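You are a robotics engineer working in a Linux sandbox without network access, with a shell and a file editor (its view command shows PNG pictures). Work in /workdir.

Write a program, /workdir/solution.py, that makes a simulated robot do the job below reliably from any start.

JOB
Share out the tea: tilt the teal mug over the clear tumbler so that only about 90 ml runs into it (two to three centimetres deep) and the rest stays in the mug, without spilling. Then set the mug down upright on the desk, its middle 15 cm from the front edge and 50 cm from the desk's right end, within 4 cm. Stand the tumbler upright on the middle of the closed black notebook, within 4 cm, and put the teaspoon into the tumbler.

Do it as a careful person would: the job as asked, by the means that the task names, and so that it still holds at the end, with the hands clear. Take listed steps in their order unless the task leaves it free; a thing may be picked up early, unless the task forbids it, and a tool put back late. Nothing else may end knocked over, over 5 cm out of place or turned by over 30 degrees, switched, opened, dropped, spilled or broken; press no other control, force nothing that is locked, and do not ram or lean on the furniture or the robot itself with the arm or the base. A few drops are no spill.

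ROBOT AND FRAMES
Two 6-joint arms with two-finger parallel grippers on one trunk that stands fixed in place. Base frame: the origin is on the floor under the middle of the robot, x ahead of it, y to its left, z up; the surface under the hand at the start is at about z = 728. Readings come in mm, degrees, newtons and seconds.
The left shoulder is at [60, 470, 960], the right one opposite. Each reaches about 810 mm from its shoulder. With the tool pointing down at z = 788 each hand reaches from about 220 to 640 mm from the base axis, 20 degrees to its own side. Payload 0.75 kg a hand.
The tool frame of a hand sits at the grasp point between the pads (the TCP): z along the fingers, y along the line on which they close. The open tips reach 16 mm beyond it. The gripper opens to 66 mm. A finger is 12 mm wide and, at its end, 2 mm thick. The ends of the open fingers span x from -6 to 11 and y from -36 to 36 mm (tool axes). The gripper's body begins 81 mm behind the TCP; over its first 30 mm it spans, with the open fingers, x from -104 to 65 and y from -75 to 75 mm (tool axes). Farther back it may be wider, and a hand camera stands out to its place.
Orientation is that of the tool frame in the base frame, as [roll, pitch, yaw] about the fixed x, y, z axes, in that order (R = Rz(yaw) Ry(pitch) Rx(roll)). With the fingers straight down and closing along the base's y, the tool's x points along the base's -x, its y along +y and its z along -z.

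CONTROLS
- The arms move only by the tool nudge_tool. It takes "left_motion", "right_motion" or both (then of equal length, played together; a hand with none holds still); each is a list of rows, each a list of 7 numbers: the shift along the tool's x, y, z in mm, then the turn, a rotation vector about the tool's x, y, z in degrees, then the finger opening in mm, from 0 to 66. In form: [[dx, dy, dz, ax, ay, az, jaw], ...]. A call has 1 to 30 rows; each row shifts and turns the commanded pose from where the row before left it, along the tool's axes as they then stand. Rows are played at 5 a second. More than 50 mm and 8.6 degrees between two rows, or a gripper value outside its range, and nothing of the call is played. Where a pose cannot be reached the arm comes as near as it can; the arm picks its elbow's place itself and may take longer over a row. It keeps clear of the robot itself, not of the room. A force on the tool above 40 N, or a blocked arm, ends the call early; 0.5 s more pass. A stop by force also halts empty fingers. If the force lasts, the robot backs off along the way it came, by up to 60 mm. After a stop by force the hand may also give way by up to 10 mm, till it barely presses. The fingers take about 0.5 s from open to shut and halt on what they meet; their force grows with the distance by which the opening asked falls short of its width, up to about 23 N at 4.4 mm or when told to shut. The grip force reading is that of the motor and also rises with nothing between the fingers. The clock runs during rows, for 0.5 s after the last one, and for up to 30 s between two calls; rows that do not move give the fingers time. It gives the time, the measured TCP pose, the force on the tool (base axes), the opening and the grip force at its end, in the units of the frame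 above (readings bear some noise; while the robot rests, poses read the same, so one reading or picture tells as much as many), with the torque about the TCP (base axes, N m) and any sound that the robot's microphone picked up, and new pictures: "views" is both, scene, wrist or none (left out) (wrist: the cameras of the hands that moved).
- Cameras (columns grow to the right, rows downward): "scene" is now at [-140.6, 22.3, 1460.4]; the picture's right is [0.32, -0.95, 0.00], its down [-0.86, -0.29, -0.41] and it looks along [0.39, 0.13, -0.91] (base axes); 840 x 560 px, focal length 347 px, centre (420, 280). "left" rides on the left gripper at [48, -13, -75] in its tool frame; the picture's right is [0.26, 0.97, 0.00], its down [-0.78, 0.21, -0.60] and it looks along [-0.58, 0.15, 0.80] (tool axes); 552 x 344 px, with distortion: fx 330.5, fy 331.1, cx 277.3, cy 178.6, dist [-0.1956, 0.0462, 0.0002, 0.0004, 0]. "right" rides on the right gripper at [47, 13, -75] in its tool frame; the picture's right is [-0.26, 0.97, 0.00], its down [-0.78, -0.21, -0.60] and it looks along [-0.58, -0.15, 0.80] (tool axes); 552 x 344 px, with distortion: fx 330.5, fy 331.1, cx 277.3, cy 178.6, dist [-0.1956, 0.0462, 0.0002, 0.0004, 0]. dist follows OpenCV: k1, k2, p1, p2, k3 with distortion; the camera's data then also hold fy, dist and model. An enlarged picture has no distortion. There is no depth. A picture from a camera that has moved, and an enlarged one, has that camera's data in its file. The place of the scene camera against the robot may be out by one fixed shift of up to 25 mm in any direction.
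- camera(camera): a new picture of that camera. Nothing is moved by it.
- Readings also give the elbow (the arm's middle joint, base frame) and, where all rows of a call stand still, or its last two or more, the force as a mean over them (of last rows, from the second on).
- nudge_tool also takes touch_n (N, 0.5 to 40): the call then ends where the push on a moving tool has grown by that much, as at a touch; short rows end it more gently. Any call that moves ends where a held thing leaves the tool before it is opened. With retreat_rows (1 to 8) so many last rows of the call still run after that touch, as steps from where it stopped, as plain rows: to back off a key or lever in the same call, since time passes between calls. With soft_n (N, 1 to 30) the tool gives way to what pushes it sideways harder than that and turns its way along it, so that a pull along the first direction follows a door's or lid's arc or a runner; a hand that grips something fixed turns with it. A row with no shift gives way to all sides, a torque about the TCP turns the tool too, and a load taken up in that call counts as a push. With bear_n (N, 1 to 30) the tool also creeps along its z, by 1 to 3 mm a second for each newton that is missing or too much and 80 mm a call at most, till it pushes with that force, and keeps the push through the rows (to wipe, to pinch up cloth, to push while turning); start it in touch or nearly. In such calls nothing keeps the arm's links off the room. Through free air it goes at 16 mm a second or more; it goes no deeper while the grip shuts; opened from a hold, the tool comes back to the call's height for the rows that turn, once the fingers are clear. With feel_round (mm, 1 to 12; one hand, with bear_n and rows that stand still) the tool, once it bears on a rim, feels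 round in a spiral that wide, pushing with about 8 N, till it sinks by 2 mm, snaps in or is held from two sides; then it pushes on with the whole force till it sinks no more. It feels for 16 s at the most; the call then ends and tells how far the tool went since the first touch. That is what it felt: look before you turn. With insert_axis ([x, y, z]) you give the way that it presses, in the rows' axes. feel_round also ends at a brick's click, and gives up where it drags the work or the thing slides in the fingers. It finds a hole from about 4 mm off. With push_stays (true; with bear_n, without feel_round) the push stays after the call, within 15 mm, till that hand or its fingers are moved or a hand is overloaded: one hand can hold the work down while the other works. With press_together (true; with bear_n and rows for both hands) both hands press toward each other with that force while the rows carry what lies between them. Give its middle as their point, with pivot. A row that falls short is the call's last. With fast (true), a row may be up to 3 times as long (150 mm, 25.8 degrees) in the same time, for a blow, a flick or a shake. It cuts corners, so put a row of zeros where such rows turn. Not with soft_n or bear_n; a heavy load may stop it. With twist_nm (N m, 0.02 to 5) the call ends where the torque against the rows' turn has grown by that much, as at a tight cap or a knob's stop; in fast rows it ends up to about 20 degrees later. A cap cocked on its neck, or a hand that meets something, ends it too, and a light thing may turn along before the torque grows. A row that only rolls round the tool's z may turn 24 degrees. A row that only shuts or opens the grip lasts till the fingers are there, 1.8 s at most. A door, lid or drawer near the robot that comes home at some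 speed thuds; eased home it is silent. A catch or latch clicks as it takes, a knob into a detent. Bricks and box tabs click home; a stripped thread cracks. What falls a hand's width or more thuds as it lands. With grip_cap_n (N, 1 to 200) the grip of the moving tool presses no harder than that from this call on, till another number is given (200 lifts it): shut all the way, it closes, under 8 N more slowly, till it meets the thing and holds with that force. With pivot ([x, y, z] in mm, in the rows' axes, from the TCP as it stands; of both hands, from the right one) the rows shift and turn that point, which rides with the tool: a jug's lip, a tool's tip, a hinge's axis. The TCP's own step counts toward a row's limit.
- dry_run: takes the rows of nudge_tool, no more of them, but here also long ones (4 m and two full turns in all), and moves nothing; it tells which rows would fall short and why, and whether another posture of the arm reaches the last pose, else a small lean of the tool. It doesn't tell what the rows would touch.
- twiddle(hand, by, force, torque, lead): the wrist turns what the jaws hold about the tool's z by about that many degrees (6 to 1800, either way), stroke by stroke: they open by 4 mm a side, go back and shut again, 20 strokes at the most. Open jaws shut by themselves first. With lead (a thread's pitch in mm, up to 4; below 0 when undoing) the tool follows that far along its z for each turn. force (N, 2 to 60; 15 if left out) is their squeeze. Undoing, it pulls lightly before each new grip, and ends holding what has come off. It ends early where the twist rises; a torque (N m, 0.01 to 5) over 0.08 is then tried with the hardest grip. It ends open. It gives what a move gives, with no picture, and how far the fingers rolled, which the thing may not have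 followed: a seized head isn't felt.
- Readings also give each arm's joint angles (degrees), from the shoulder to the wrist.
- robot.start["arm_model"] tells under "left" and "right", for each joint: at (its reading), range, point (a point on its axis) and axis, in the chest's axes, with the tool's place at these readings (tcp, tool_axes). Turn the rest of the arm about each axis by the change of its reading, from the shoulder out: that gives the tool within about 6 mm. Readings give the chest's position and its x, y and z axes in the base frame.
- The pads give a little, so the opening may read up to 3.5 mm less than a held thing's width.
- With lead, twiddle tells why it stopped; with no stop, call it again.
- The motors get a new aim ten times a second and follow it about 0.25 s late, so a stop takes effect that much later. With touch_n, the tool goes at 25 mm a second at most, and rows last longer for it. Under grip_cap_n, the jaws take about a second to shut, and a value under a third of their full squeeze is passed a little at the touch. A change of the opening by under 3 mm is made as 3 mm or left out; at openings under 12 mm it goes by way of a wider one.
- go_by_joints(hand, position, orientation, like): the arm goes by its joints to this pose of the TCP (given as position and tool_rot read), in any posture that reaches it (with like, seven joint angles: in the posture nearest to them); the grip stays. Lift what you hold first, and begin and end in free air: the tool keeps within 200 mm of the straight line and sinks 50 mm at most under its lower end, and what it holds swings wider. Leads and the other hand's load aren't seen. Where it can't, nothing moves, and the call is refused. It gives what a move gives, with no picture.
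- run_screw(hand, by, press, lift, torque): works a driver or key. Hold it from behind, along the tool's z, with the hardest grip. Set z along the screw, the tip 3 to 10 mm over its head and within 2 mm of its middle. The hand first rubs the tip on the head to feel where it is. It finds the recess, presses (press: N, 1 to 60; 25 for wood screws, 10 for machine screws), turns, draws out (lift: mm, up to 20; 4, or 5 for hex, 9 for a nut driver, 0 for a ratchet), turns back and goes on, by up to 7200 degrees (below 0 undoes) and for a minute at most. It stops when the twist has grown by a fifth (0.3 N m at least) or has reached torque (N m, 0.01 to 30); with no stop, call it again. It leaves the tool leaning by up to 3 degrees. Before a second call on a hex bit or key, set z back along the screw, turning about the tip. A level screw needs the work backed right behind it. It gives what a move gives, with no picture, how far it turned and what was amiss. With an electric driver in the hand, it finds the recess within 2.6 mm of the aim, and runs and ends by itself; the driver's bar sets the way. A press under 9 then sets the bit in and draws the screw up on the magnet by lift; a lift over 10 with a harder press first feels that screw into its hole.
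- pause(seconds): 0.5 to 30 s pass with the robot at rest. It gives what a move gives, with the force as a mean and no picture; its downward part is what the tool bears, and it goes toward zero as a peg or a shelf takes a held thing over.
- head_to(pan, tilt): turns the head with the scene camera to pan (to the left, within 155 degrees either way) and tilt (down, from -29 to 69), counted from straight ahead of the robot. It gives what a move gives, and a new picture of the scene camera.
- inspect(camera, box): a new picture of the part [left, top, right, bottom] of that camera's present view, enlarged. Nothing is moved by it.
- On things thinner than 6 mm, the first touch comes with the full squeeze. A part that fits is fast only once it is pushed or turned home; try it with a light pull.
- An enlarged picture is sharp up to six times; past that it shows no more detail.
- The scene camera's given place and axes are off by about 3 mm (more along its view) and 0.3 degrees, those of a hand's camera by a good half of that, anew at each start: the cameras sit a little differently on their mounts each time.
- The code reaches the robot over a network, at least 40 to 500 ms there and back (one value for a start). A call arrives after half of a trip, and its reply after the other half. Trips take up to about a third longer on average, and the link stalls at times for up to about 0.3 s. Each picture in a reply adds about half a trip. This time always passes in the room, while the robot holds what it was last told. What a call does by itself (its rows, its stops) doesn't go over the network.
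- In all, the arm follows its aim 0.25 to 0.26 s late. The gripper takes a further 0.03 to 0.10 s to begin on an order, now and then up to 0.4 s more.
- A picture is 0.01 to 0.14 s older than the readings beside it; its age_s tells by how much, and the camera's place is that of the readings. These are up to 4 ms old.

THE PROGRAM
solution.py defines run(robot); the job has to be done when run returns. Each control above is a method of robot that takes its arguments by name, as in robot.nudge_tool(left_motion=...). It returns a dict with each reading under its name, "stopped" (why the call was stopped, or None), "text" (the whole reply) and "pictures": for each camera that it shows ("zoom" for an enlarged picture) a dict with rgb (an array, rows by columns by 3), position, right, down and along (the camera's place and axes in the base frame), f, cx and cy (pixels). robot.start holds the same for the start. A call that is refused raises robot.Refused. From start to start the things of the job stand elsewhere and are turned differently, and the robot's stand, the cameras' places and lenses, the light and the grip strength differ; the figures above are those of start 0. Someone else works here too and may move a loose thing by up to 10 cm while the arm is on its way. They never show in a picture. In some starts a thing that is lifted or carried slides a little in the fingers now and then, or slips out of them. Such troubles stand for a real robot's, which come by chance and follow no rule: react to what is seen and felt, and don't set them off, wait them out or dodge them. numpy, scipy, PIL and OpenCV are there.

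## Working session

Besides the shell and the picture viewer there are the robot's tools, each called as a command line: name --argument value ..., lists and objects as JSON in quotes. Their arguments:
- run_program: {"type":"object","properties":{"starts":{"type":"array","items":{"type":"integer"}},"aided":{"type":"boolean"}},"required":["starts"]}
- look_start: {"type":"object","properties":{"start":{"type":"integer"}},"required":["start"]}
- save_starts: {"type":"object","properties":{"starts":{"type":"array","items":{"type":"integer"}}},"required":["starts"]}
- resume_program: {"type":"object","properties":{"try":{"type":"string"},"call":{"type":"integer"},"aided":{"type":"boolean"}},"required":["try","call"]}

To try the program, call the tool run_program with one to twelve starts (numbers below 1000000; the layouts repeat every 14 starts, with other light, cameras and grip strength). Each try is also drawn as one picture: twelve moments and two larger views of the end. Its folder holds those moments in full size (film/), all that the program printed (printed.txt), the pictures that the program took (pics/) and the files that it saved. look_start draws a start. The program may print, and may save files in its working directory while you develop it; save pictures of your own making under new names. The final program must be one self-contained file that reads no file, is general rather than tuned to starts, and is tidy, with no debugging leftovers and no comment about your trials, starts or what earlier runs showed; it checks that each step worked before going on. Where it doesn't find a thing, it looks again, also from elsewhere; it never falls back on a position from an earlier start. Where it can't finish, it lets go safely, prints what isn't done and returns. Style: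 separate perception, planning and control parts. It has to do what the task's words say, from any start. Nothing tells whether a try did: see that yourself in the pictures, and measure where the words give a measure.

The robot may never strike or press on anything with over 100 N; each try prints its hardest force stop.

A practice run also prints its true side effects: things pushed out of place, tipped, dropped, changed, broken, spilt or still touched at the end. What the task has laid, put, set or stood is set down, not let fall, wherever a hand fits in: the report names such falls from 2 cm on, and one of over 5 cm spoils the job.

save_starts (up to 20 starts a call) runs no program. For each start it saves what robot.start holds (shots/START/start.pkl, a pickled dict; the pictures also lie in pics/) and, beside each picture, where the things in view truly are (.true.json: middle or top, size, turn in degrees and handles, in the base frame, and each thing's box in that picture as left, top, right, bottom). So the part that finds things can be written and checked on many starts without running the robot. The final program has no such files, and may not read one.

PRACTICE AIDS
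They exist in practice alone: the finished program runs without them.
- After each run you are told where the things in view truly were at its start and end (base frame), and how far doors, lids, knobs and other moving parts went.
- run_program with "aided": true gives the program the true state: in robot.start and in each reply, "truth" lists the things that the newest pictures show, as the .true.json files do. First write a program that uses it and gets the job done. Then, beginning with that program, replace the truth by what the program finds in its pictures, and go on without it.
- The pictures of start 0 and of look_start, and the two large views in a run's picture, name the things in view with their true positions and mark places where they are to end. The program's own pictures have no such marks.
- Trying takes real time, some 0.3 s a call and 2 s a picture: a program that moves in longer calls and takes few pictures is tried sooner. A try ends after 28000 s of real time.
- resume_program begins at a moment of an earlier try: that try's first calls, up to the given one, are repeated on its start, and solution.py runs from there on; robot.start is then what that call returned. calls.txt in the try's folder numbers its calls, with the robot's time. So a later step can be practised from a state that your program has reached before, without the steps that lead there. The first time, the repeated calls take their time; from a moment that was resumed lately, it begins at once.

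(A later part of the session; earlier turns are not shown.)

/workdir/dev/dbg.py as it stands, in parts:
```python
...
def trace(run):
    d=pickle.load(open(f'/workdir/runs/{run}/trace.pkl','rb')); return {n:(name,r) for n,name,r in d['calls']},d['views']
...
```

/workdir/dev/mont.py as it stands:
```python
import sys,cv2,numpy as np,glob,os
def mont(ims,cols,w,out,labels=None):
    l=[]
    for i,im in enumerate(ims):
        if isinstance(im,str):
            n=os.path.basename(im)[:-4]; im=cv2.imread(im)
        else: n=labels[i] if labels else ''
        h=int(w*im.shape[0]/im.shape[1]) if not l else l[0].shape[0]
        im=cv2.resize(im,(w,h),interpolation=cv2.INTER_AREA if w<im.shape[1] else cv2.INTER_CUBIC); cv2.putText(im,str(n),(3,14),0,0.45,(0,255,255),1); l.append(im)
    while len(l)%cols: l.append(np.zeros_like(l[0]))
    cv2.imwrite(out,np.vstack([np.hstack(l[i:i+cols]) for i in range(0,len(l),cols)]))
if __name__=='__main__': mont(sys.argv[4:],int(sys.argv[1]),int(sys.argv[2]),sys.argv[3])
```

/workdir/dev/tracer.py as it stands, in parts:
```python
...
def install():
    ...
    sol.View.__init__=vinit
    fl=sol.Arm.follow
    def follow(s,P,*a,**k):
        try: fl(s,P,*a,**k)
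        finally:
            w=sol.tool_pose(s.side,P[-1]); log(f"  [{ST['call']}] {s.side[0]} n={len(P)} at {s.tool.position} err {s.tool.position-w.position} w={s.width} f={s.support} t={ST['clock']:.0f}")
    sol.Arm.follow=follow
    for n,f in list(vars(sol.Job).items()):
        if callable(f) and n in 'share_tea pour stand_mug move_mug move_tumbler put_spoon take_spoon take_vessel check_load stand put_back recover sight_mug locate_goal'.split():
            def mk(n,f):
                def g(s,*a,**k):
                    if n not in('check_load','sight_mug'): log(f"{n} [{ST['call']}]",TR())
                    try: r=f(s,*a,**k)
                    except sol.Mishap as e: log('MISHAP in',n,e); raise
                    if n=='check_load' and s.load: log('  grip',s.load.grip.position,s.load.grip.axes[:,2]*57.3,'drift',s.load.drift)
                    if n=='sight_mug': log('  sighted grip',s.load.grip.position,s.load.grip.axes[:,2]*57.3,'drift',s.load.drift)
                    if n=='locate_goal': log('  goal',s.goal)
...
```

```bash
cd /workdir/dev; cat > t45.py <<'E'
"touch-down sequences and spoon grips"
from dbg import *
import re
out=[]
for f in sorted(glob.glob('/workdir/runs/02[7-9]*/log.txt')+glob.glob('/workdir/runs/03*/log.txt')):
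    run=f.split('/')[3]; L=open(f).read().splitlines(); C,V=trace(run); ctx=None; seq=[]
    for i,l in enumerate(L):
        if not l.startswith(' '): ctx=l.split()[0]
        m=re.match(r'  \[(\d+)\] ([lr]) n=(\d+) at \[(.*?)\] err \[(.*?)\] w=([\d.]+)',l)
        if not m: continue
        n=int(m[1]); side='left' if m[2]=='l' else 'right'
        if m[3]=='2': seq.append((float(m[5].split()[2]),C[n][1][side+'_force'][2]))
        else:
            if len(seq)>=3 and ctx in('take_spoon','stand'):
                nxt=[re.search(r'w=([\d.]+)',x) for x in L[i+1:i+4]]
                out.append((run,ctx,seq[:-1],float(m[6]),[x[1] for x in nxt if x],any('STOPPED' in x for x in L[i:i+8])))
            seq=[]
pickle.dump(out,open('touch.pkl','wb'))
for run,ctx,seq,w,nx,st in out:
    if ctx=='take_spoon': print(run[1:].replace('_start',':'),' '.join(f'{e:.1f}/{f:.0f}' for e,f in seq[-5:]),'w',w,nx[:2],'SLIP'*st)
P=[seq[-1][1] for r,c,seq,*_ in out if c=='stand']; print('stand last force',np.percentile(P,[0,10,50,90,100]))
print('free max',np.percentile([max(f for e,f in seq[:-3]) for r,c,seq,*_ in out if c=='stand' and len(seq)>3],[0,10,50,90,100]))
E
python t45.py
```

```text
27:108 1.2/7 0.5/6 0.9/6 3.1/16 5.9/23 w 7.3 ['7.3', '7.3'] 
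27:109 -0.3/6 -0.3/6 0.6/6 2.9/15 5.8/23 w 7.3 ['7.3', '7.3'] 
27:110 0.6/7 1.1/7 1.6/9 4.6/21 w 7.0 ['7.0', '7.0'] 
27:111 0.1/6 -0.2/5 -0.0/6 1.0/8 3.9/12 w 6.4 ['6.4', '6.4'] 
27:112 -0.2/6 0.4/6 0.5/6 1.1/9 4.0/14 w 7.0 ['7.0', '7.0'] 
27:113 1.3/7 0.7/5 0.8/7 3.1/10 6.0/18 w 8.2 ['0.0'] SLIP
27:113 0.6/6 0.4/6 0.5/6 3.2/11 6.3/19 w 7.2 ['7.2', '7.2'] 
27:118 0.6/8 0.8/8 0.6/7 1.6/10 4.4/23 w 7.5 ['0.0'] SLIP
27:118 0.7/7 0.6/6 0.4/7 0.7/10 3.4/21 w 7.5 ['7.5', '7.5'] 
27:119 1.2/7 0.5/6 0.5/8 1.5/13 4.3/30 w 6.8 ['6.8', '6.8'] 
27:120 0.7/6 0.0/6 0.3/5 3.2/12 6.1/19 w 7.5 ['7.5', '7.5'] 
27:121 1.8/8 3.1/6 3.0/6 4.7/7 7.6/11 w 6.6 ['6.6', '6.6'] 
28:135 -0.5/7 1.3/6 2.2/8 4.8/8 7.7/12 w 6.7 ['6.7', '6.7'] 
28:149 0.1/6 1.1/7 0.5/8 2.0/7 4.8/11 w 6.9 ['6.9', '6.9'] 
28:163 -2.2/7 -1.2/7 -1.1/10 1.7/9 4.8/10 w 7.0 ['7.0', '7.0'] 
28:177 1.7/6 2.7/6 4.9/8 7.9/9 10.9/13 w 6.8 ['6.8', '6.8'] 
28:191 1.5/6 0.8/7 3.0/8 6.0/10 8.9/14 w 6.8 ['6.8', '6.8'] 
28:205 1.6/7 0.6/6 1.1/6 3.2/9 6.0/10 w 6.7 ['6.7', '6.7'] 
29:135 -0.2/6 0.9/3 1.7/5 4.2/9 7.0/12 w 6.7 ['6.7', '7.0'] 
29:149 2.5/6 1.3/5 1.9/6 4.6/9 7.5/12 w 6.6 ['6.6', '6.9'] 
29:191 1.5/6 2.3/6 3.9/5 4.5/6 7.4/10 w 7.1 ['7.1', '7.1'] 
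29:205 2.7/5 2.2/8 3.9/7 7.0/9 9.6/13 w 6.7 ['6.7', '6.7'] 
31:308 -0.1/5 0.5/6 0.3/7 2.8/16 5.7/21 w 7.6 ['7.6', '7.6'] 
31:310 0.3/5 0.1/6 -0.9/6 1.5/10 4.3/20 w 7.1 ['7.1', '7.1'] 
31:313 -0.0/7 -0.2/8 0.8/8 1.6/13 4.4/28 w 1.3 ['1.3', '1.3'] 
stand last force [ 6.6  7.1  9.5 18.2 21.4]
free max [2.1 2.6 3.4 4.4 4.9]
```

```bash
cd /workdir/dev; wc -l src/*; cat src/f_job.py
```

```text
   94 src/a_head.py
  183 src/b_view.py
  384 src/c_things.py
  418 src/d_plan.py
  165 src/e_arm.py
  463 src/f_job.py
 1707 total
# ======================================================================================
# Control: the job
# ======================================================================================

# What a hand holds, how it was taken, how it now sits in the fingers, and how far
# the arm's readings put it from where the head saw it.
Load = namedtuple("Load", "arm thing grasp grip drift")
RIMS = {"mug": white_rim, "tumbler": glass_rim}
PARKED = np.array([12.0, -23.0, 115.0, 0.0, 88.0, 0.0])
SEARCH_PLACES = np.array([[400, -170, DESK], [430, 270, DESK], [300, -520, DESK], [620, 50, DESK]])
SEARCH_AREA = (460, 620)
FRONT_BEVEL, END_BEVEL = 13.0, 7.0  # how far the desk's edges reach beyond where its top is seen to end
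WIDE_OPEN, RIM_OPENING, SPOON_OPENING = 66.0, 40.0, 32.0
EMPTY_TOUCH, LADEN_TOUCH = 10.0, 6.5  # upward forces beyond what friction gives a sinking hand, in newtons
CARRY_HEIGHTS = {"mug": 230.0, "tumbler": 160.0, "teaspoon": 200.0}
MOST_MISHAPS, MOST_SLIDE = 14, 14.0
CLINGING = 4.0  # tea above the lip that the first, short pour leaves in the mug


class Job:
    def __init__(self, robot):
        self.arms = {side: Arm(robot, side) for side in SHOULDERS}
        self.head = Head(robot)
        self.front = self.goal = self.mug = self.tumbler = self.notebook = self.load = None
        self.in_mug, self.in_tumbler = None, 0.0
        self.glimpse = self.without_spoon = None
        self.tries = Counter()

    # ---- looking

    def room(self, without=None):
        return Room(self.front, [v for v in (self.mug, self.tumbler) if v is not None and v is not without])

    def views(self, places, by_head):
        """Pictures of these places: from the head, then from a hand if the hands are free."""
        for place in places if by_head else ():
            yield self.head.zoom(place, 700), place
        for place in places if self.load is None else ():
            arm = min(self.arms.values(), key=lambda arm: gap(place, SHOULDERS[arm.side]))
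            facing = bearing(place - SHOULDERS[arm.side])
            posture = looking_tool(arm.side, at_height(place - 170 * heading(facing), DESK + 360), facing, self.room())
            if posture is not None:
                arm.opening = WIDE_OPEN
                arm.go(posture, self.room())
                view = arm.look()
                arm.go(PARKED, self.room())
                yield view, place

    def seek(self, name, finder, first=None, by_head=True):
        places = [*([] if first is None else [at_height(first, DESK)]), *SEARCH_PLACES]
        finds = (finder(*sight) for sight in self.views(places, by_head))
        return required(first_of(finds), f"the {name} is not to be found")

    def locate_mug(self):
        def finder(view, _):
            for place in teal_blobs(view, DESK + 45)[:3]:
                mug = find_mug(self.head.zoom(at_height(place, DESK + 50)), place)
                if mug:
                    return mug

        self.mug = self.seek("mug", finder, self.mug and self.mug.rim)

    def locate_tumbler(self):
        def finder(view, place):
            tumbler = find_tumbler(view, place, SEARCH_AREA, self.in_tumbler)
            return tumbler and self.see_tumbler(tumbler.rim)

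        last = self.tumbler and self.tumbler.rim
        seen = (self.tumbler and self.see_tumbler(last)) or self.see_tumbler_on_notebook()
        self.tumbler = seen or self.seek("tumbler", finder, last)

    def see_tumbler(self, near, least=0.4):
        """The tumbler if it stands near a place, on the desk or on the notebook."""
        if self.notebook and gap(near, self.notebook.centre) < 100:
            return self.see_tumbler_on_notebook()
        return find_tumbler(self.head.zoom(near - 25 * UP), near, (70, 70), self.in_tumbler, least)

    def see_tumbler_on_notebook(self):
        return self.notebook and find_tumbler_on(self.head.zoom(self.notebook.centre + 50 * UP), self.notebook)

    def locate_notebook(self):
        self.notebook = self.seek("notebook", lambda view, place: find_notebook(view, place, SEARCH_AREA),
                                  self.notebook.centre if self.notebook else SEARCH_PLACES[:2].mean(0))

    def locate_spoon(self):
        """The teaspoon about where a hand has glimpsed it, or else by a search; every third one leaves the head out."""
        glimpse, self.glimpse = self.glimpse, None
        if glimpse:
            return find_spoon(self.head.zoom(glimpse.centre, 700), glimpse.centre, (280, 280)) or glimpse
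        self.tries["search"] += 1
        return self.seek("teaspoon", lambda view, place: find_spoon(view, place, SEARCH_AREA), SEARCH_PLACES[1],
                         by_head=self.tries["search"] % 3 > 0)

    def locate_goal(self):
        """The mug's goal, from the desk's right end (by the head) and its front edge (by a hand)."""
        self.locate_mug()
        along = wood_grain(self.head.zoom(self.mug.rim, 700), self.mug.rim)
        stretch = self.mug.rim + 600 * heading(along) + 150 * heading(along + 90)
        ends = (find_edge(self.head.turn(pan, 52), self.mug.rim, stretch, (1000, 700), along, 60)
                for pan in (-45, -25, -60))
        end = first_of(ends)
        self.head.turn()
        end = required(end, "the desk's right end is not to be found")
        front = required(first_of(self.front_edges(end.outward - 90)), "the desk's front edge is not to be found")
        self.front = Edge(front.point + FRONT_BEVEL * heading(front.outward), end.outward - 90)
        normals = heading(np.array([self.front.outward, end.outward]))
        offsets = [self.front.point @ normals[0] - MUG_FROM_FRONT, end.point @ normals[1] + END_BEVEL - MUG_FROM_END]
        self.goal = at_height(np.linalg.solve(normals[:, :2], offsets), DESK)

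    def front_edges(self, outward):
        """What the right hand sees of the front edge, with the mug as its landmark, from place after place."""
        arm = self.arms["right"]
        arm.opening = WIDE_OPEN
        for back, left, height in ((70, 0, 300), (50, 70, 330), (100, -40, 280)):
            camera = at_height(self.mug.rim + about_z(outward) @ [-back, -left, 0], DESK + height)
            posture = looking_tool(arm.side, camera, outward, self.room())
            if posture is None:
                continue
            arm.go(posture, self.room())
            view = arm.look()
            mug = find_mug(self.head.zoom(self.mug.rim - 45 * UP), self.mug.rim)
            seen = mug and find_rim(view, mug, white_rim, 30)
            if seen:
                aim_by_landmark(view, wrist_of(arm.tool), seen.rim, mug.rim)
                view.blocked |= mug_silhouette(view, mug.rim)
                yield find_edge(view, mug.rim, mug.rim + 230 * heading(outward), (400, 400), outward, 0)

    # ---- taking and leaving things

    def park(self):
        for arm in self.arms.values():
            if np.abs(arm.joints - PARKED).max() > 5:
                if arm.tool.position[2] < DESK + 170:
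                    arm.rise(DESK + 190 - arm.tool.position[2])
                arm.go(PARKED, self.room())

    def choose(self, thing, grasps):
        """The best grasp; after every two tries at a thing, the next one."""
        if not grasps:
            raise Mishap(f"no hand can move the {thing} as it needs to")
        self.tries[thing] += 1
        return grasps[(self.tries[thing] - 1) // 2 % len(grasps)]

    def take_vessel(self, thing, vessel, grasps, rise):
        """Comes down over the rim under the hand's camera, grips the wall and lifts."""
        grasp = self.choose(thing, grasps)
        arm = self.arms[grasp.side]
        tool = compose(grasp.frame, grasp.grip)
        bite = FINGER_TIP - grasp.grip.position[2]
        arm.opening = RIM_OPENING
        arm.go(joints_for(arm.side, moved(tool, HOVER * UP)), self.room())
        seen = vessel
        for height, reach in ((bite + 8, 20), (bite - 24, 10), (0, 0)):
            seen = find_rim(arm.look(), seen, RIMS[thing], reach)
            if seen is None or np.linalg.norm(seen.rim - vessel.rim) > 35:
                raise Mishap("the rim is not where it was")
            arm.reach(moved(tool, seen.rim - vessel.rim + height * UP), pace=10)
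        if arm.tool.position[2] > (tool.position + seen.rim - vessel.rim)[2] + 6:
            raise Mishap("the fingers do not get down over the rim")
        arm.set_fingers(0.0)
        if not arm.holds or arm.width > 12:
            raise Mishap(f"the fingers closed to {arm.width:.0f} mm on the rim")
        self.load = Load(arm, thing, grasp, grasp.grip, seen.rim - vessel.rim)
        arm.reach(moved(arm.tool, rise * UP), pace=9, within=12)
        self.check_load()
        self.check_bite(self.load.grip)

    def take_spoon(self, spoon, grasps):
        """Comes down over the handle under the hand's camera, feels for the desk, grips and lifts."""
        grasp = self.choose("teaspoon", grasps)
        arm = self.arms[grasp.side]
        askew = bearing(grasp.frame.axes[:, 0]) - spoon.yaw
        arm.opening = WIDE_OPEN
        tool = compose(grasp.frame, grasp.grip)
        arm.go(joints_for(arm.side, moved(tool, tool.axes @ [25, 0, -70])), self.room())
        seen = spoon
        for height, opening in ((30, 50.0), (11, SPOON_OPENING)):
            view, last = arm.look(), seen
            seen = find_spoon(view, last.centre, (60, 60), last.yaw + np.arange(-12, 13, 3))
            if seen is None:
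                self.glimpse = find_spoon(view, last.centre, (240, 240))
                raise Mishap("the teaspoon is not where it was")
            arm.opening = opening
            arm.reach(moved(compose(upright(seen.centre, seen.yaw + askew), grasp.grip), height * UP), pace=10)
        arm.touch_down(25, EMPTY_TOUCH)
        arm.set_fingers(0.0, pressing=True)
        if not arm.holds or arm.width > 14:
            raise Mishap(f"the fingers closed to {arm.width:.0f} mm on the teaspoon")
        self.load = Load(arm, "teaspoon", grasp, grasp.grip, seen.centre - spoon.centre)
        arm.rise(SPOON_RISE)
        self.check_load()

    def see_grip(self):
        """How the held mug sits in the fingers now."""
        arm = self.load.arm
        frame = compose(arm.tool, invert(self.load.grasp.grip))
        seen = find_gripped_mug(arm.look(), Vessel(frame.position, frame.axes[:, 2]), arm.tool)
        return grip_of(seen, arm.tool) if seen else self.load.grip

    def check_load(self):
        """Makes sure that the thing is still held, and notes how the mug sits in the fingers."""
        if not self.load.arm.holds:
            raise Mishap("what the hand held has slipped out")
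        if self.load.thing == "mug":
            self.load = self.load._replace(grip=self.see_grip())

    def sight_mug(self):
        """Corrects the held mug's grip and drift by what the head sees; tells whether it saw the mug."""
        arm, frame = self.load.arm, self.held_frame()
        guess = Vessel(frame.position - self.load.drift, frame.axes[:, 2])
        view = self.head.zoom(guess.rim - 45 * guess.axis)
        view.block_black()
        seen = find_held_mug(view, guess)
        if seen is None:
            return False
        twist = turn_onto(guess.axis, seen.axis)
        pivot = (wrist_of(arm.tool) + arm.tool.position) / 2
        frame = Pose(pivot + twist @ (frame.position - pivot), twist @ frame.axes)
        self.load = self.load._replace(grip=compose(invert(frame), arm.tool), drift=frame.position - seen.rim)
        return True

    def held_frame(self):
        """The load's frame by the arm's readings."""
        return compose(self.load.arm.tool, invert(self.load.grip))

    def tool_for(self, frame):
        """The tool pose that brings the load to a frame."""
        return moved(compose(frame, self.load.grip), self.load.drift)

    def stand(self, frame):
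        """Lowers the load onto a frame. The clear tumbler may have slid unseen, so its last way is felt for longer."""
        height = DEEPEST_BITE if self.load.thing == "tumbler" else 15
        self.load.arm.reach(moved(self.tool_for(frame), height * UP), pace=10, within=4)
        self.lower(height + 30)

    def lower(self, most):
        """Goes down until the load bears, lets go and rises."""
        arm = self.load.arm
        touch, opening = (LADEN_TOUCH, RIM_OPENING) if self.load.thing in RIMS else (EMPTY_TOUCH, SPOON_OPENING)
        arm.touch_down(most, touch)
        arm.set_fingers(opening)
        self.load = None
        arm.rise(HOVER)

    def carry_over(self, spots, room, rise):
        """Brings the held vessel above the best of some frames, and gives that frame."""
        arm = self.load.arm
        plan = set_down_way(arm.side, arm.joints, self.load.grip, spots, room, rise)
        _, frame, way = required(plan, f"the {self.load.thing}'s place is out of reach")
        arm.move(way, pace=21)
        self.check_load()
        return frame

    def stand_mug(self, place):
        room = self.room(self.mug)
        handle_offset = self.mug.handle - bearing(self.load.grasp.frame.axes[:, 0])
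        frame = self.carry_over(mug_spots(place, handle_offset, room), room, MUG_RISE)
        self.load.arm.reach(moved(self.tool_for(frame), 45 * UP), within=8)
        self.check_load()
        self.sight_mug()
        self.stand(frame)
        self.mug = Vessel(frame.position, UP, bearing(frame.axes[:, 0]) + handle_offset)

    def put_back(self):
        """Returns what a hand holds to where it was taken from."""
        self.check_load()
        arm, thing, origin = self.load.arm, self.load.thing, self.load.grasp.frame
        place = self.held_frame().position - self.load.drift
        if gap(place, origin.position) < 25:
            return self.stand(origin)
        with suppress(Mishap):
            arm.rise(max(DESK + CARRY_HEIGHTS[thing] - place[2], 1))
        if thing == "mug":
            self.stand_mug(origin.position)
        elif thing == "tumbler":
            self.stand(self.carry_over(any_facing([(0.0, origin.position)]), self.room(self.tumbler), TUMBLER_RISE))
        else:
            way = carry(arm.side, arm.joints, self.load.grip, moved(origin, SPOON_RISE * UP))
            arm.move(required(way, "there is no way back"), pace=20)
            self.check_load()
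            self.stand(origin)

    def recover(self):
        """Leaves the hands empty, open and out of the way."""
        if self.load and self.load.arm.holds:
            self.put_back()
        self.load = None
        for arm in self.arms.values():
            if arm.opening < SPOON_OPENING:
                arm.set_fingers(SPOON_OPENING)
        self.park()

    def give_up(self):
        """Ends with empty hands: what cannot be put back is lowered where it is."""
        with suppress(Mishap):
            self.recover()
        if self.load:
            with suppress(Mishap):
                self.lower(250)

    # ---- the steps

    def survey(self):
        self.head.turn()
        self.locate_goal()

    def share_tea(self):
        """Pours the tumbler's share and stands the mug on its goal."""
        self.locate_mug()
        self.locate_tumbler()
        if not self.in_tumbler:
            view = self.head.zoom(self.mug.rim - 45 * UP)
            self.in_mug = required(tea_in_mug(view, self.mug), "the tea in the mug is not to be seen")
        grasps = pour_grasps(self.mug, self.mug_bite(), self.tumbler, self.goal, self.ready_tilt(),
                             self.room(self.mug), self.head.position)
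        self.take_vessel("mug", self.mug, grasps, MUG_RISE)
        for _ in range(3):
            if not self.tea_is_shared():
                self.pour()
        self.stand_mug(self.goal)

    def mug_bite(self):
        return dry_bite(MUG_DEPTH - self.in_mug / MUG_SECTION)

    def ready_tilt(self):
        return min(tilt_holding(self.in_mug) - 20, 45)

    def pour(self):
        """Brings the mug's lip over the tumbler, tilts it as far as the rest allows, and measures the share."""
        arm, total = self.load.arm, self.in_mug + self.in_tumbler
        ready, start = self.ready_tilt(), tilt_holding(self.in_mug) - 9
        facing = self.bring_mug_over(ready)
        for rise in (15, 0, 0, 0, 0):
            if not self.sight_mug() or np.linalg.norm(self.load.drift) > 32:
                raise Mishap("the mug is not to be seen where the hand should have it")
            target = moved(self.tool_for(pour_frame(self.tumbler, facing, start)), rise * UP)
            if not rise and np.linalg.norm(target.position - arm.tool.position) < 3:
                break
            arm.reach(target, pace=8, within=2)
        self.check_tumbler()
        self.check_bite(self.see_grip())
        end = min(tilt_holding(total - SHARE - (0 if self.in_tumbler else CLINGING)), 88)
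        tools = [self.tool_for(pour_frame(self.tumbler, facing, tilt)) for tilt in pour_tilts(start, end)]
        postures = required(track(arm.side, tools, arm.joints), "there is no way to pour")[1:]
        self.in_mug, self.in_tumbler = total - SHARE, SHARE
        with suppress(Stall):
            arm.follow(postures)
        arm.reach(self.tool_for(ready_frame(self.tumbler, facing, ready)), pace=10, within=10)
        self.check_load()
        self.in_tumbler = tea_in_tumbler(self.head.zoom(self.tumbler.rim - 25 * UP), self.tumbler) or SHARE
        self.in_mug = total - self.in_tumbler
        print(f"The tumbler holds {self.in_tumbler:.0f} ml.")

    def bring_mug_over(self, tilt):
        """Carries the mug over the tumbler, following it if it is moved; gives the side that it pours from."""
        arm = self.load.arm
        for _ in range(3):
            tumbler, room = self.tumbler, self.room(self.mug)
            plan = pour_way(arm.side, arm.joints, self.load.grip, tumbler, tilt, room, self.head.position)
            _, facing, way = required(plan, "there is no way to pour")
            arm.move(way, pace=22)
            self.check_load()
            self.check_bite(self.load.grip)
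            self.locate_tumbler()
            if gap(self.tumbler.rim, tumbler.rim) < 15:
                return facing
        raise Mishap("the tumbler does not stay in its place")

    def move_mug(self):
        self.locate_tumbler()
        room = self.room(self.mug)
        grasps = transfer_grasps(self.mug, self.mug_bite(), mug_spots(self.goal, 90, room), room, MUG_RISE)
        self.take_vessel("mug", self.mug, grasps, MUG_RISE)
        self.stand_mug(self.goal)

    def move_tumbler(self):
        """Stands the tumbler on the notebook, following that if it is moved, or on the way there."""
        bite = dry_bite(TUMBLER_DEPTH - self.in_tumbler / TUMBLER_SECTION)
        spots, room = tumbler_spots(self.tumbler, self.notebook, self.front), self.room(self.tumbler)
        grasps = transfer_grasps(self.tumbler, bite, spots, room, TUMBLER_RISE)
        self.take_vessel("tumbler", self.tumbler, grasps, TUMBLER_RISE + NOTEBOOK_THICKNESS)
        for _ in range(3):
            last = self.notebook
            frame = self.carry_over(tumbler_spots(self.tumbler, last, self.front), room, TUMBLER_RISE)
            self.notebook = find_notebook(self.head.zoom(last.centre, 700), last.centre, (240, 240), least=0.52) or last
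            if gap(self.notebook.centre, last.centre) < 15:
                break
        self.stand(frame)
        self.tumbler = Vessel(frame.position)

    def put_spoon(self):
        spoon, tumbler, room = self.locate_spoon(), self.tumbler, self.room()
        before = self.head.zoom(tumbler.rim)
        self.take_spoon(spoon, spoon_grasps(spoon, tumbler, room, self.head.position))
        arm = self.load.arm
        plan = spoon_way(arm.side, arm.joints, self.load.grip, tumbler, room, self.head.position)
        _, facing, slope, way = required(plan, "the tumbler is out of reach")
        arm.move(way, pace=25)
        self.check_load()
        self.check_tumbler()
        view = self.head.zoom(tumbler.rim)
        shift = required(find_held_spoon(view, before, self.held_frame()), "the teaspoon is not to be seen in the hand")
        high, low = (compose(frame(tumbler, facing, slope), self.load.grip) for frame in (spoon_entry, spoon_frame))
        arm.reach(moved(high, -shift), pace=8)
        arm.reach(moved(low, rise_over_rim(low, tumbler) * UP - shift), pace=8)
        arm.set_fingers(SPOON_OPENING)
        self.load, self.without_spoon = None, (before, tumbler)
        arm.reach(moved(arm.tool, 20 * UP - 50 * arm.tool.axes[:, 2]), within=10)

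    # ---- checks

    def check_bite(self, grip):
        if grip.position[2] > self.load.grasp.grip.position[2] + MOST_SLIDE:
            raise Mishap("the rim has slid too far in the fingers")

    def check_tumbler(self):
        """Makes sure that the tumbler, partly hidden by what hangs over it, is still in its place."""
        seen = self.see_tumbler(self.tumbler.rim, least=0.3)
        if seen is None or gap(seen.rim, self.tumbler.rim) > 8:
            raise Mishap("the tumbler is not where it was")

    def tea_is_shared(self):
        return self.in_tumbler > SHARE - 13

    def mug_is_placed(self):
        """Whether the mug is on its goal, or as near as the tumbler lets it come."""
        self.locate_mug()
        middle = self.mug.rim + (HANDLE_REACH - MUG_RADIUS) / 4 * heading(self.mug.handle)
        return gap(middle, self.goal) < (20 if gap(self.tumbler.rim, self.goal) > 130 else 90)

    def tumbler_is_placed(self):
        self.locate_notebook()
        self.locate_tumbler()
        return gap(self.tumbler.rim, self.notebook.centre) < 27

    def spoon_is_placed(self):
        if self.without_spoon is None:
            return False
        return spoon_shows_in(self.head.zoom(self.tumbler.rim), self.tumbler, *self.without_spoon)


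def run(robot):
    job = Job(robot)
    steps = [("finding the mug's place", lambda: job.goal is not None, job.survey),
             ("sharing the tea", job.tea_is_shared, job.share_tea),
             ("setting down the mug", job.mug_is_placed, job.move_mug),
             ("standing the tumbler on the notebook", job.tumbler_is_placed, job.move_tumbler),
             ("putting the teaspoon into the tumbler", job.spoon_is_placed, job.put_spoon)]
    reached = 0
    for _ in range(len(steps) + MOST_MISHAPS):
        try:
            job.recover()
            for reached, (_, is_done, step) in enumerate(steps):
                if not is_done():
                    step()
                    break
            else:
                print("The job is done.")
                return
        except (Mishap, robot.Refused) as mishap:
            print(f"While {steps[reached][0]}: {mishap}.")
    job.give_up()
    print("Not done:", ", ".join(name for name, _, _ in steps[reached:]))
```

```bash
cd /workdir/dev; cat src/a_head.py src/e_arm.py
```

```text
"""Share out the tea: pour 90 ml from the mug into the tumbler, set the mug down at its
place, stand the tumbler on the notebook and put the teaspoon into it.

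Lengths are in millimetres, angles in degrees, volumes in millilitres, places in the base frame.
"""
from collections import Counter, namedtuple
from contextlib import suppress
from functools import cached_property
from itertools import product

import cv2
import numpy as np
from scipy.spatial.transform import Rotation

# The job
SHARE = 90.0
MUG_FROM_FRONT, MUG_FROM_END = 150.0, 500.0

# The desk and the black platform that carries the arms
DESK = 728.0
PLATFORM_TOP, PLATFORM_FRONT, PLATFORM_SIDE = 833.0, 179.0, 600.0

# The things
MUG_HEIGHT, MUG_RADIUS, MUG_BORE, MUG_DEPTH, HANDLE_REACH = 96.0, 38.4, 34.3, 87.0, 77.0
TUMBLER_HEIGHT, TUMBLER_RADIUS, TUMBLER_FOOT, TUMBLER_BORE, TUMBLER_DEPTH = 90.7, 38.6, 36.0, 33.3, 77.7
MUG_SECTION, TUMBLER_SECTION = np.pi * MUG_BORE ** 2 / 1000, np.pi * TUMBLER_BORE ** 2 / 1000
NOTEBOOK_LENGTH, NOTEBOOK_WIDTH, NOTEBOOK_THICKNESS = 210.0, 155.0, 13.0
SPOON_LENGTH = 140.0

# A finger: its tip beyond the tool's origin, its middle and width along the tool's x, the slant of its edges
FINGER_TIP, FINGER_MIDDLE, FINGER_WIDTH, FINGER_TAPER = 16.0, 2.5, 12.0, 15.0


# ======================================================================================
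# Geometry
# ======================================================================================

UP = np.array([0.0, 0.0, 1.0])
Pose = namedtuple("Pose", "position axes")


def unit(v):
    v = np.asarray(v, float)
    return v / np.linalg.norm(v, axis=-1, keepdims=True)


def heading(degrees):
    """Level unit vector(s) at an angle from the base's x."""
    a = np.radians(degrees)
    return np.stack([np.cos(a), np.sin(a), np.zeros_like(a)], -1)


def bearing(v):
    return float(np.degrees(np.arctan2(v[1], v[0])))


def wrap(degrees):
    return (degrees + 180.0) % 360.0 - 180.0


def turn(vector):
    """Rotation matrix of a rotation vector."""
    return Rotation.from_rotvec(vector, degrees=True).as_matrix()


def turn_vector(matrix):
    return Rotation.from_matrix(matrix).as_rotvec(degrees=True)


def turn_onto(a, b):
    """The least rotation that takes unit vector a to b."""
    normal = np.cross(a, b)
    return turn(unit(normal + 1e-12) * np.degrees(np.arctan2(np.linalg.norm(normal), a @ b)))


def tilt_of(axis):
    return float(np.degrees(np.arccos(np.clip(axis[2], -1, 1))))


def at_height(point, z):
    return np.array([point[0], point[1], z], float)


def gap(a, b):
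    """Level distance between two points."""
    return float(np.hypot(a[0] - b[0], a[1] - b[1]))


def circle(centre, axis, radius, count=90):
    """Points of a circle and their outward directions."""
    outward = heading(np.linspace(0, 360, count, endpoint=False)) @ turn_onto(UP, axis).T
    return centre + radius * outward, outward


# ======================================================================================
# Control: arms and head
# ======================================================================================

class Mishap(Exception):
    """A step went wrong in a way that a fresh look and a new try may mend."""


class Stall(Mishap):
    """The stretched arm was stopped by the friction of its own joints."""


def required(value, complaint):
    if value is None:
        raise Mishap(complaint)
    return value


def first_of(finds):
    return next((find for find in finds if find is not None), None)


class Arm:
    """Moves one arm through postures, making up for the sag and the friction of its joints."""

    FRICTION = np.array([0.15, 1.0, 0.4, 0.2, 0.15, 0.15])
    MIRROR = {"left": np.array([-1, 1, 1, -1, 1, -1]), "right": np.ones(6)}
    MOST_ROWS = 30

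    def __init__(self, robot, side):
        self.robot, self.side = robot, side
        self._read(robot.start)
        self._rebase()
        self.sag = np.zeros(6)
        self.opening = float(np.clip(self.width, 0, 66))

    def _read(self, reply):
        self.joints = np.delete(reply[f"{self.side}_joint angles"], 2) * self.MIRROR[self.side]
        self.tool = Pose(np.array(reply[f"{self.side}_position"], float),
                         Rotation.from_euler("xyz", reply[f"{self.side}_tool_rot"], degrees=True).as_matrix())
        self.width, self.support = reply[f"{self.side}_width"], reply[f"{self.side}_force"][2]

    @property
    def holds(self):
        """Whether something keeps the shut fingers apart."""
        return self.width > 0.7

    def _rebase(self):
        self.wanted, self.command, self.slack = self.joints, self.joints, np.zeros(6)

    def follow(self, postures, pressing=False):
        """Plays one posture per row. Unless the hand is pressing on something, its sag is learned."""
        rows, last = [], tool_pose(self.side, self.command)
        wanted, slack, command = self.wanted, self.slack, self.command
        for posture in postures:
            slack = np.clip(slack + (posture - wanted) / 0.15, -1, 1)
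            wanted, command = posture, posture + self.sag + self.FRICTION * slack
            command[2] = max(command[2], ELBOW_SET + 5)
            pose = tool_pose(self.side, command)
            step = compose(invert(last), pose)
            rows.append([*step.position.tolist(), *turn_vector(step.axes).tolist(), self.opening])
            last = pose
        try:
            reply = self.robot.nudge_tool(**{f"{self.side}_motion": rows})
        except self.robot.Refused as refusal:
            raise Mishap(f"the {self.side} arm refused a move: {refusal}") from refusal
        self._read(reply)
        self.wanted, self.slack, self.command = wanted, slack, command
        if reply["stopped"]:
            self._rebase()
            stalled = "force" in reply["stopped"] and self.joints[2] < STRETCHED + 7
            raise (Stall if stalled else Mishap)(f"the {self.side} arm was {reply['stopped'].split(';')[0]}")
        if not pressing:
            self.sag = np.clip(command - self.joints - self.FRICTION * slack, -5, 5)
            self.wanted = self.joints

    def _glide(self, path, pace):
        tools = [tool_pose(self.side, joints) for joints in path]
        steps = [max(np.linalg.norm(b.position - a.position) / pace, angle_between(a, b) / 5.5, change / 8, 1e-6)
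                 for a, b, change in zip(tools, tools[1:], np.abs(np.diff(path, axis=0)).max(1))]
        progress = np.r_[0, np.cumsum(steps)]
        calls = int(np.ceil(1.5 * progress[-1] / (self.MOST_ROWS - 2)))
        t = np.linspace(0, 1, int(1.5 * progress[-1] / calls) + 2)[1:]
        for call in range(calls):
            marks = (call + np.r_[t * t * (3 - 2 * t), 1]) * progress[-1] / calls
            self.follow(np.stack([np.interp(marks, progress, angles) for angles in path.T], 1))

    def move(self, path, pace=30.0):
        """Goes along a path of postures, easing in and out, at most pace millimetres a row."""
        for _ in range(5):
            try:
                return self._glide(path, pace)
            except Stall:
                passed = min(np.linalg.norm(path - self.joints, axis=1).argmin() + 1, len(path) - 1)
                path = np.vstack([self.joints, path[passed:]])
        raise Mishap(f"the {self.side} arm cannot get on")

    def go(self, posture, room):
        self.move(swing(self.side, self.joints, required(posture, "a place is out of reach"), room), pace=32)

    def reach(self, tool, pace=15.0, within=3.0):
        """Goes straight to a tool pose and makes good what is left of the way."""
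        for _ in range(3):
            if np.linalg.norm(tool.position - self.tool.position) < within and angle_between(tool, self.tool) < 1.5:
                break
            self.move(required(straight(self.side, self.joints, tool), "a place is out of reach"), pace)

    def rise(self, height, pace=15.0):
        """Goes straight up as much of a height as the arm can."""
        paths = (straight(self.side, self.joints, moved(self.tool, share * height * UP)) for share in (1, 0.7, 0.4))
        self.move(required(first_of(paths), "the arm cannot rise"), pace)

    def touch_down(self, most, support):
        """Lowers the hand in small steps until it falls behind its aim and this force bears it, then lets it rest."""
        start, usual = tool_pose(self.side, self.joints), 0.0
        for depth in np.arange(3.0, most + 7, 3.0):
            posture = required(joints_for(self.side, moved(start, -depth * UP), self.joints), "a place is out of reach")
            self.follow([(self.wanted + posture) / 2, posture], pressing=True)
            behind = self.tool.position[2] - (start.position[2] - depth) - usual
            if behind > 3.2 and self.support > support:
                self.wanted, self.slack = self.joints, -0.5 * self.slack
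                self.follow([self.wanted] * 2, pressing=True)
                return
            usual += 0.1 * behind
        raise Mishap("the hand met nothing where it should have")

    def set_fingers(self, opening, pressing=False):
        self.opening = opening
        self.follow([self.wanted] * 3, pressing)

    def look(self):
        """A picture from the hand's camera, with the fingers blocked out."""
        view = View(self.robot.camera(camera=self.side)["pictures"][self.side])
        for sign in (-1, 1):
            finger = (FINGER + [0, self.width / 2, 0]) * [1, sign, 1]
            view.blocked |= view.silhouette(self.tool.position + finger @ self.tool.axes.T)
        return view


class Head:
    """The scene camera, with its place corrected by the platform that it sees."""

    def __init__(self, robot):
        self.robot = robot
        self.shift = self.whole = self.position = self.offset = None

    def turn(self, pan=0.0, tilt=66.0):
        picture = self.robot.head_to(pan=pan, tilt=tilt)["pictures"]["scene"]
        if self.shift is None:
            self.shift = required(camera_shift(View(picture)), "the platform's edges are not to be seen")
        shift = camera_shift(View(picture), self.shift, (20, 20, 0.5))
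        self.whole = View(picture, self.shift if shift is None else shift)
        self.position = self.whole.position
        self.offset = self.position - picture["position"]
        return self.whole

    def zoom(self, place, span=0.0):
        """An enlarged picture of a place, at least a span wide."""
        size = np.array([self.whole.width, self.whole.height])
        half = np.array([3, 2]) * np.clip(round(span * self.whole.scale(place) / 6), 24, size[1] // 4)
        centre = np.clip(self.whole.project(place).round(), half, size - half)
        box = [int(edge) for edge in (*(centre - half), *(centre + half))]
        return View(self.robot.inspect(camera="scene", box=box)["pictures"]["zoom"], self.offset)
```

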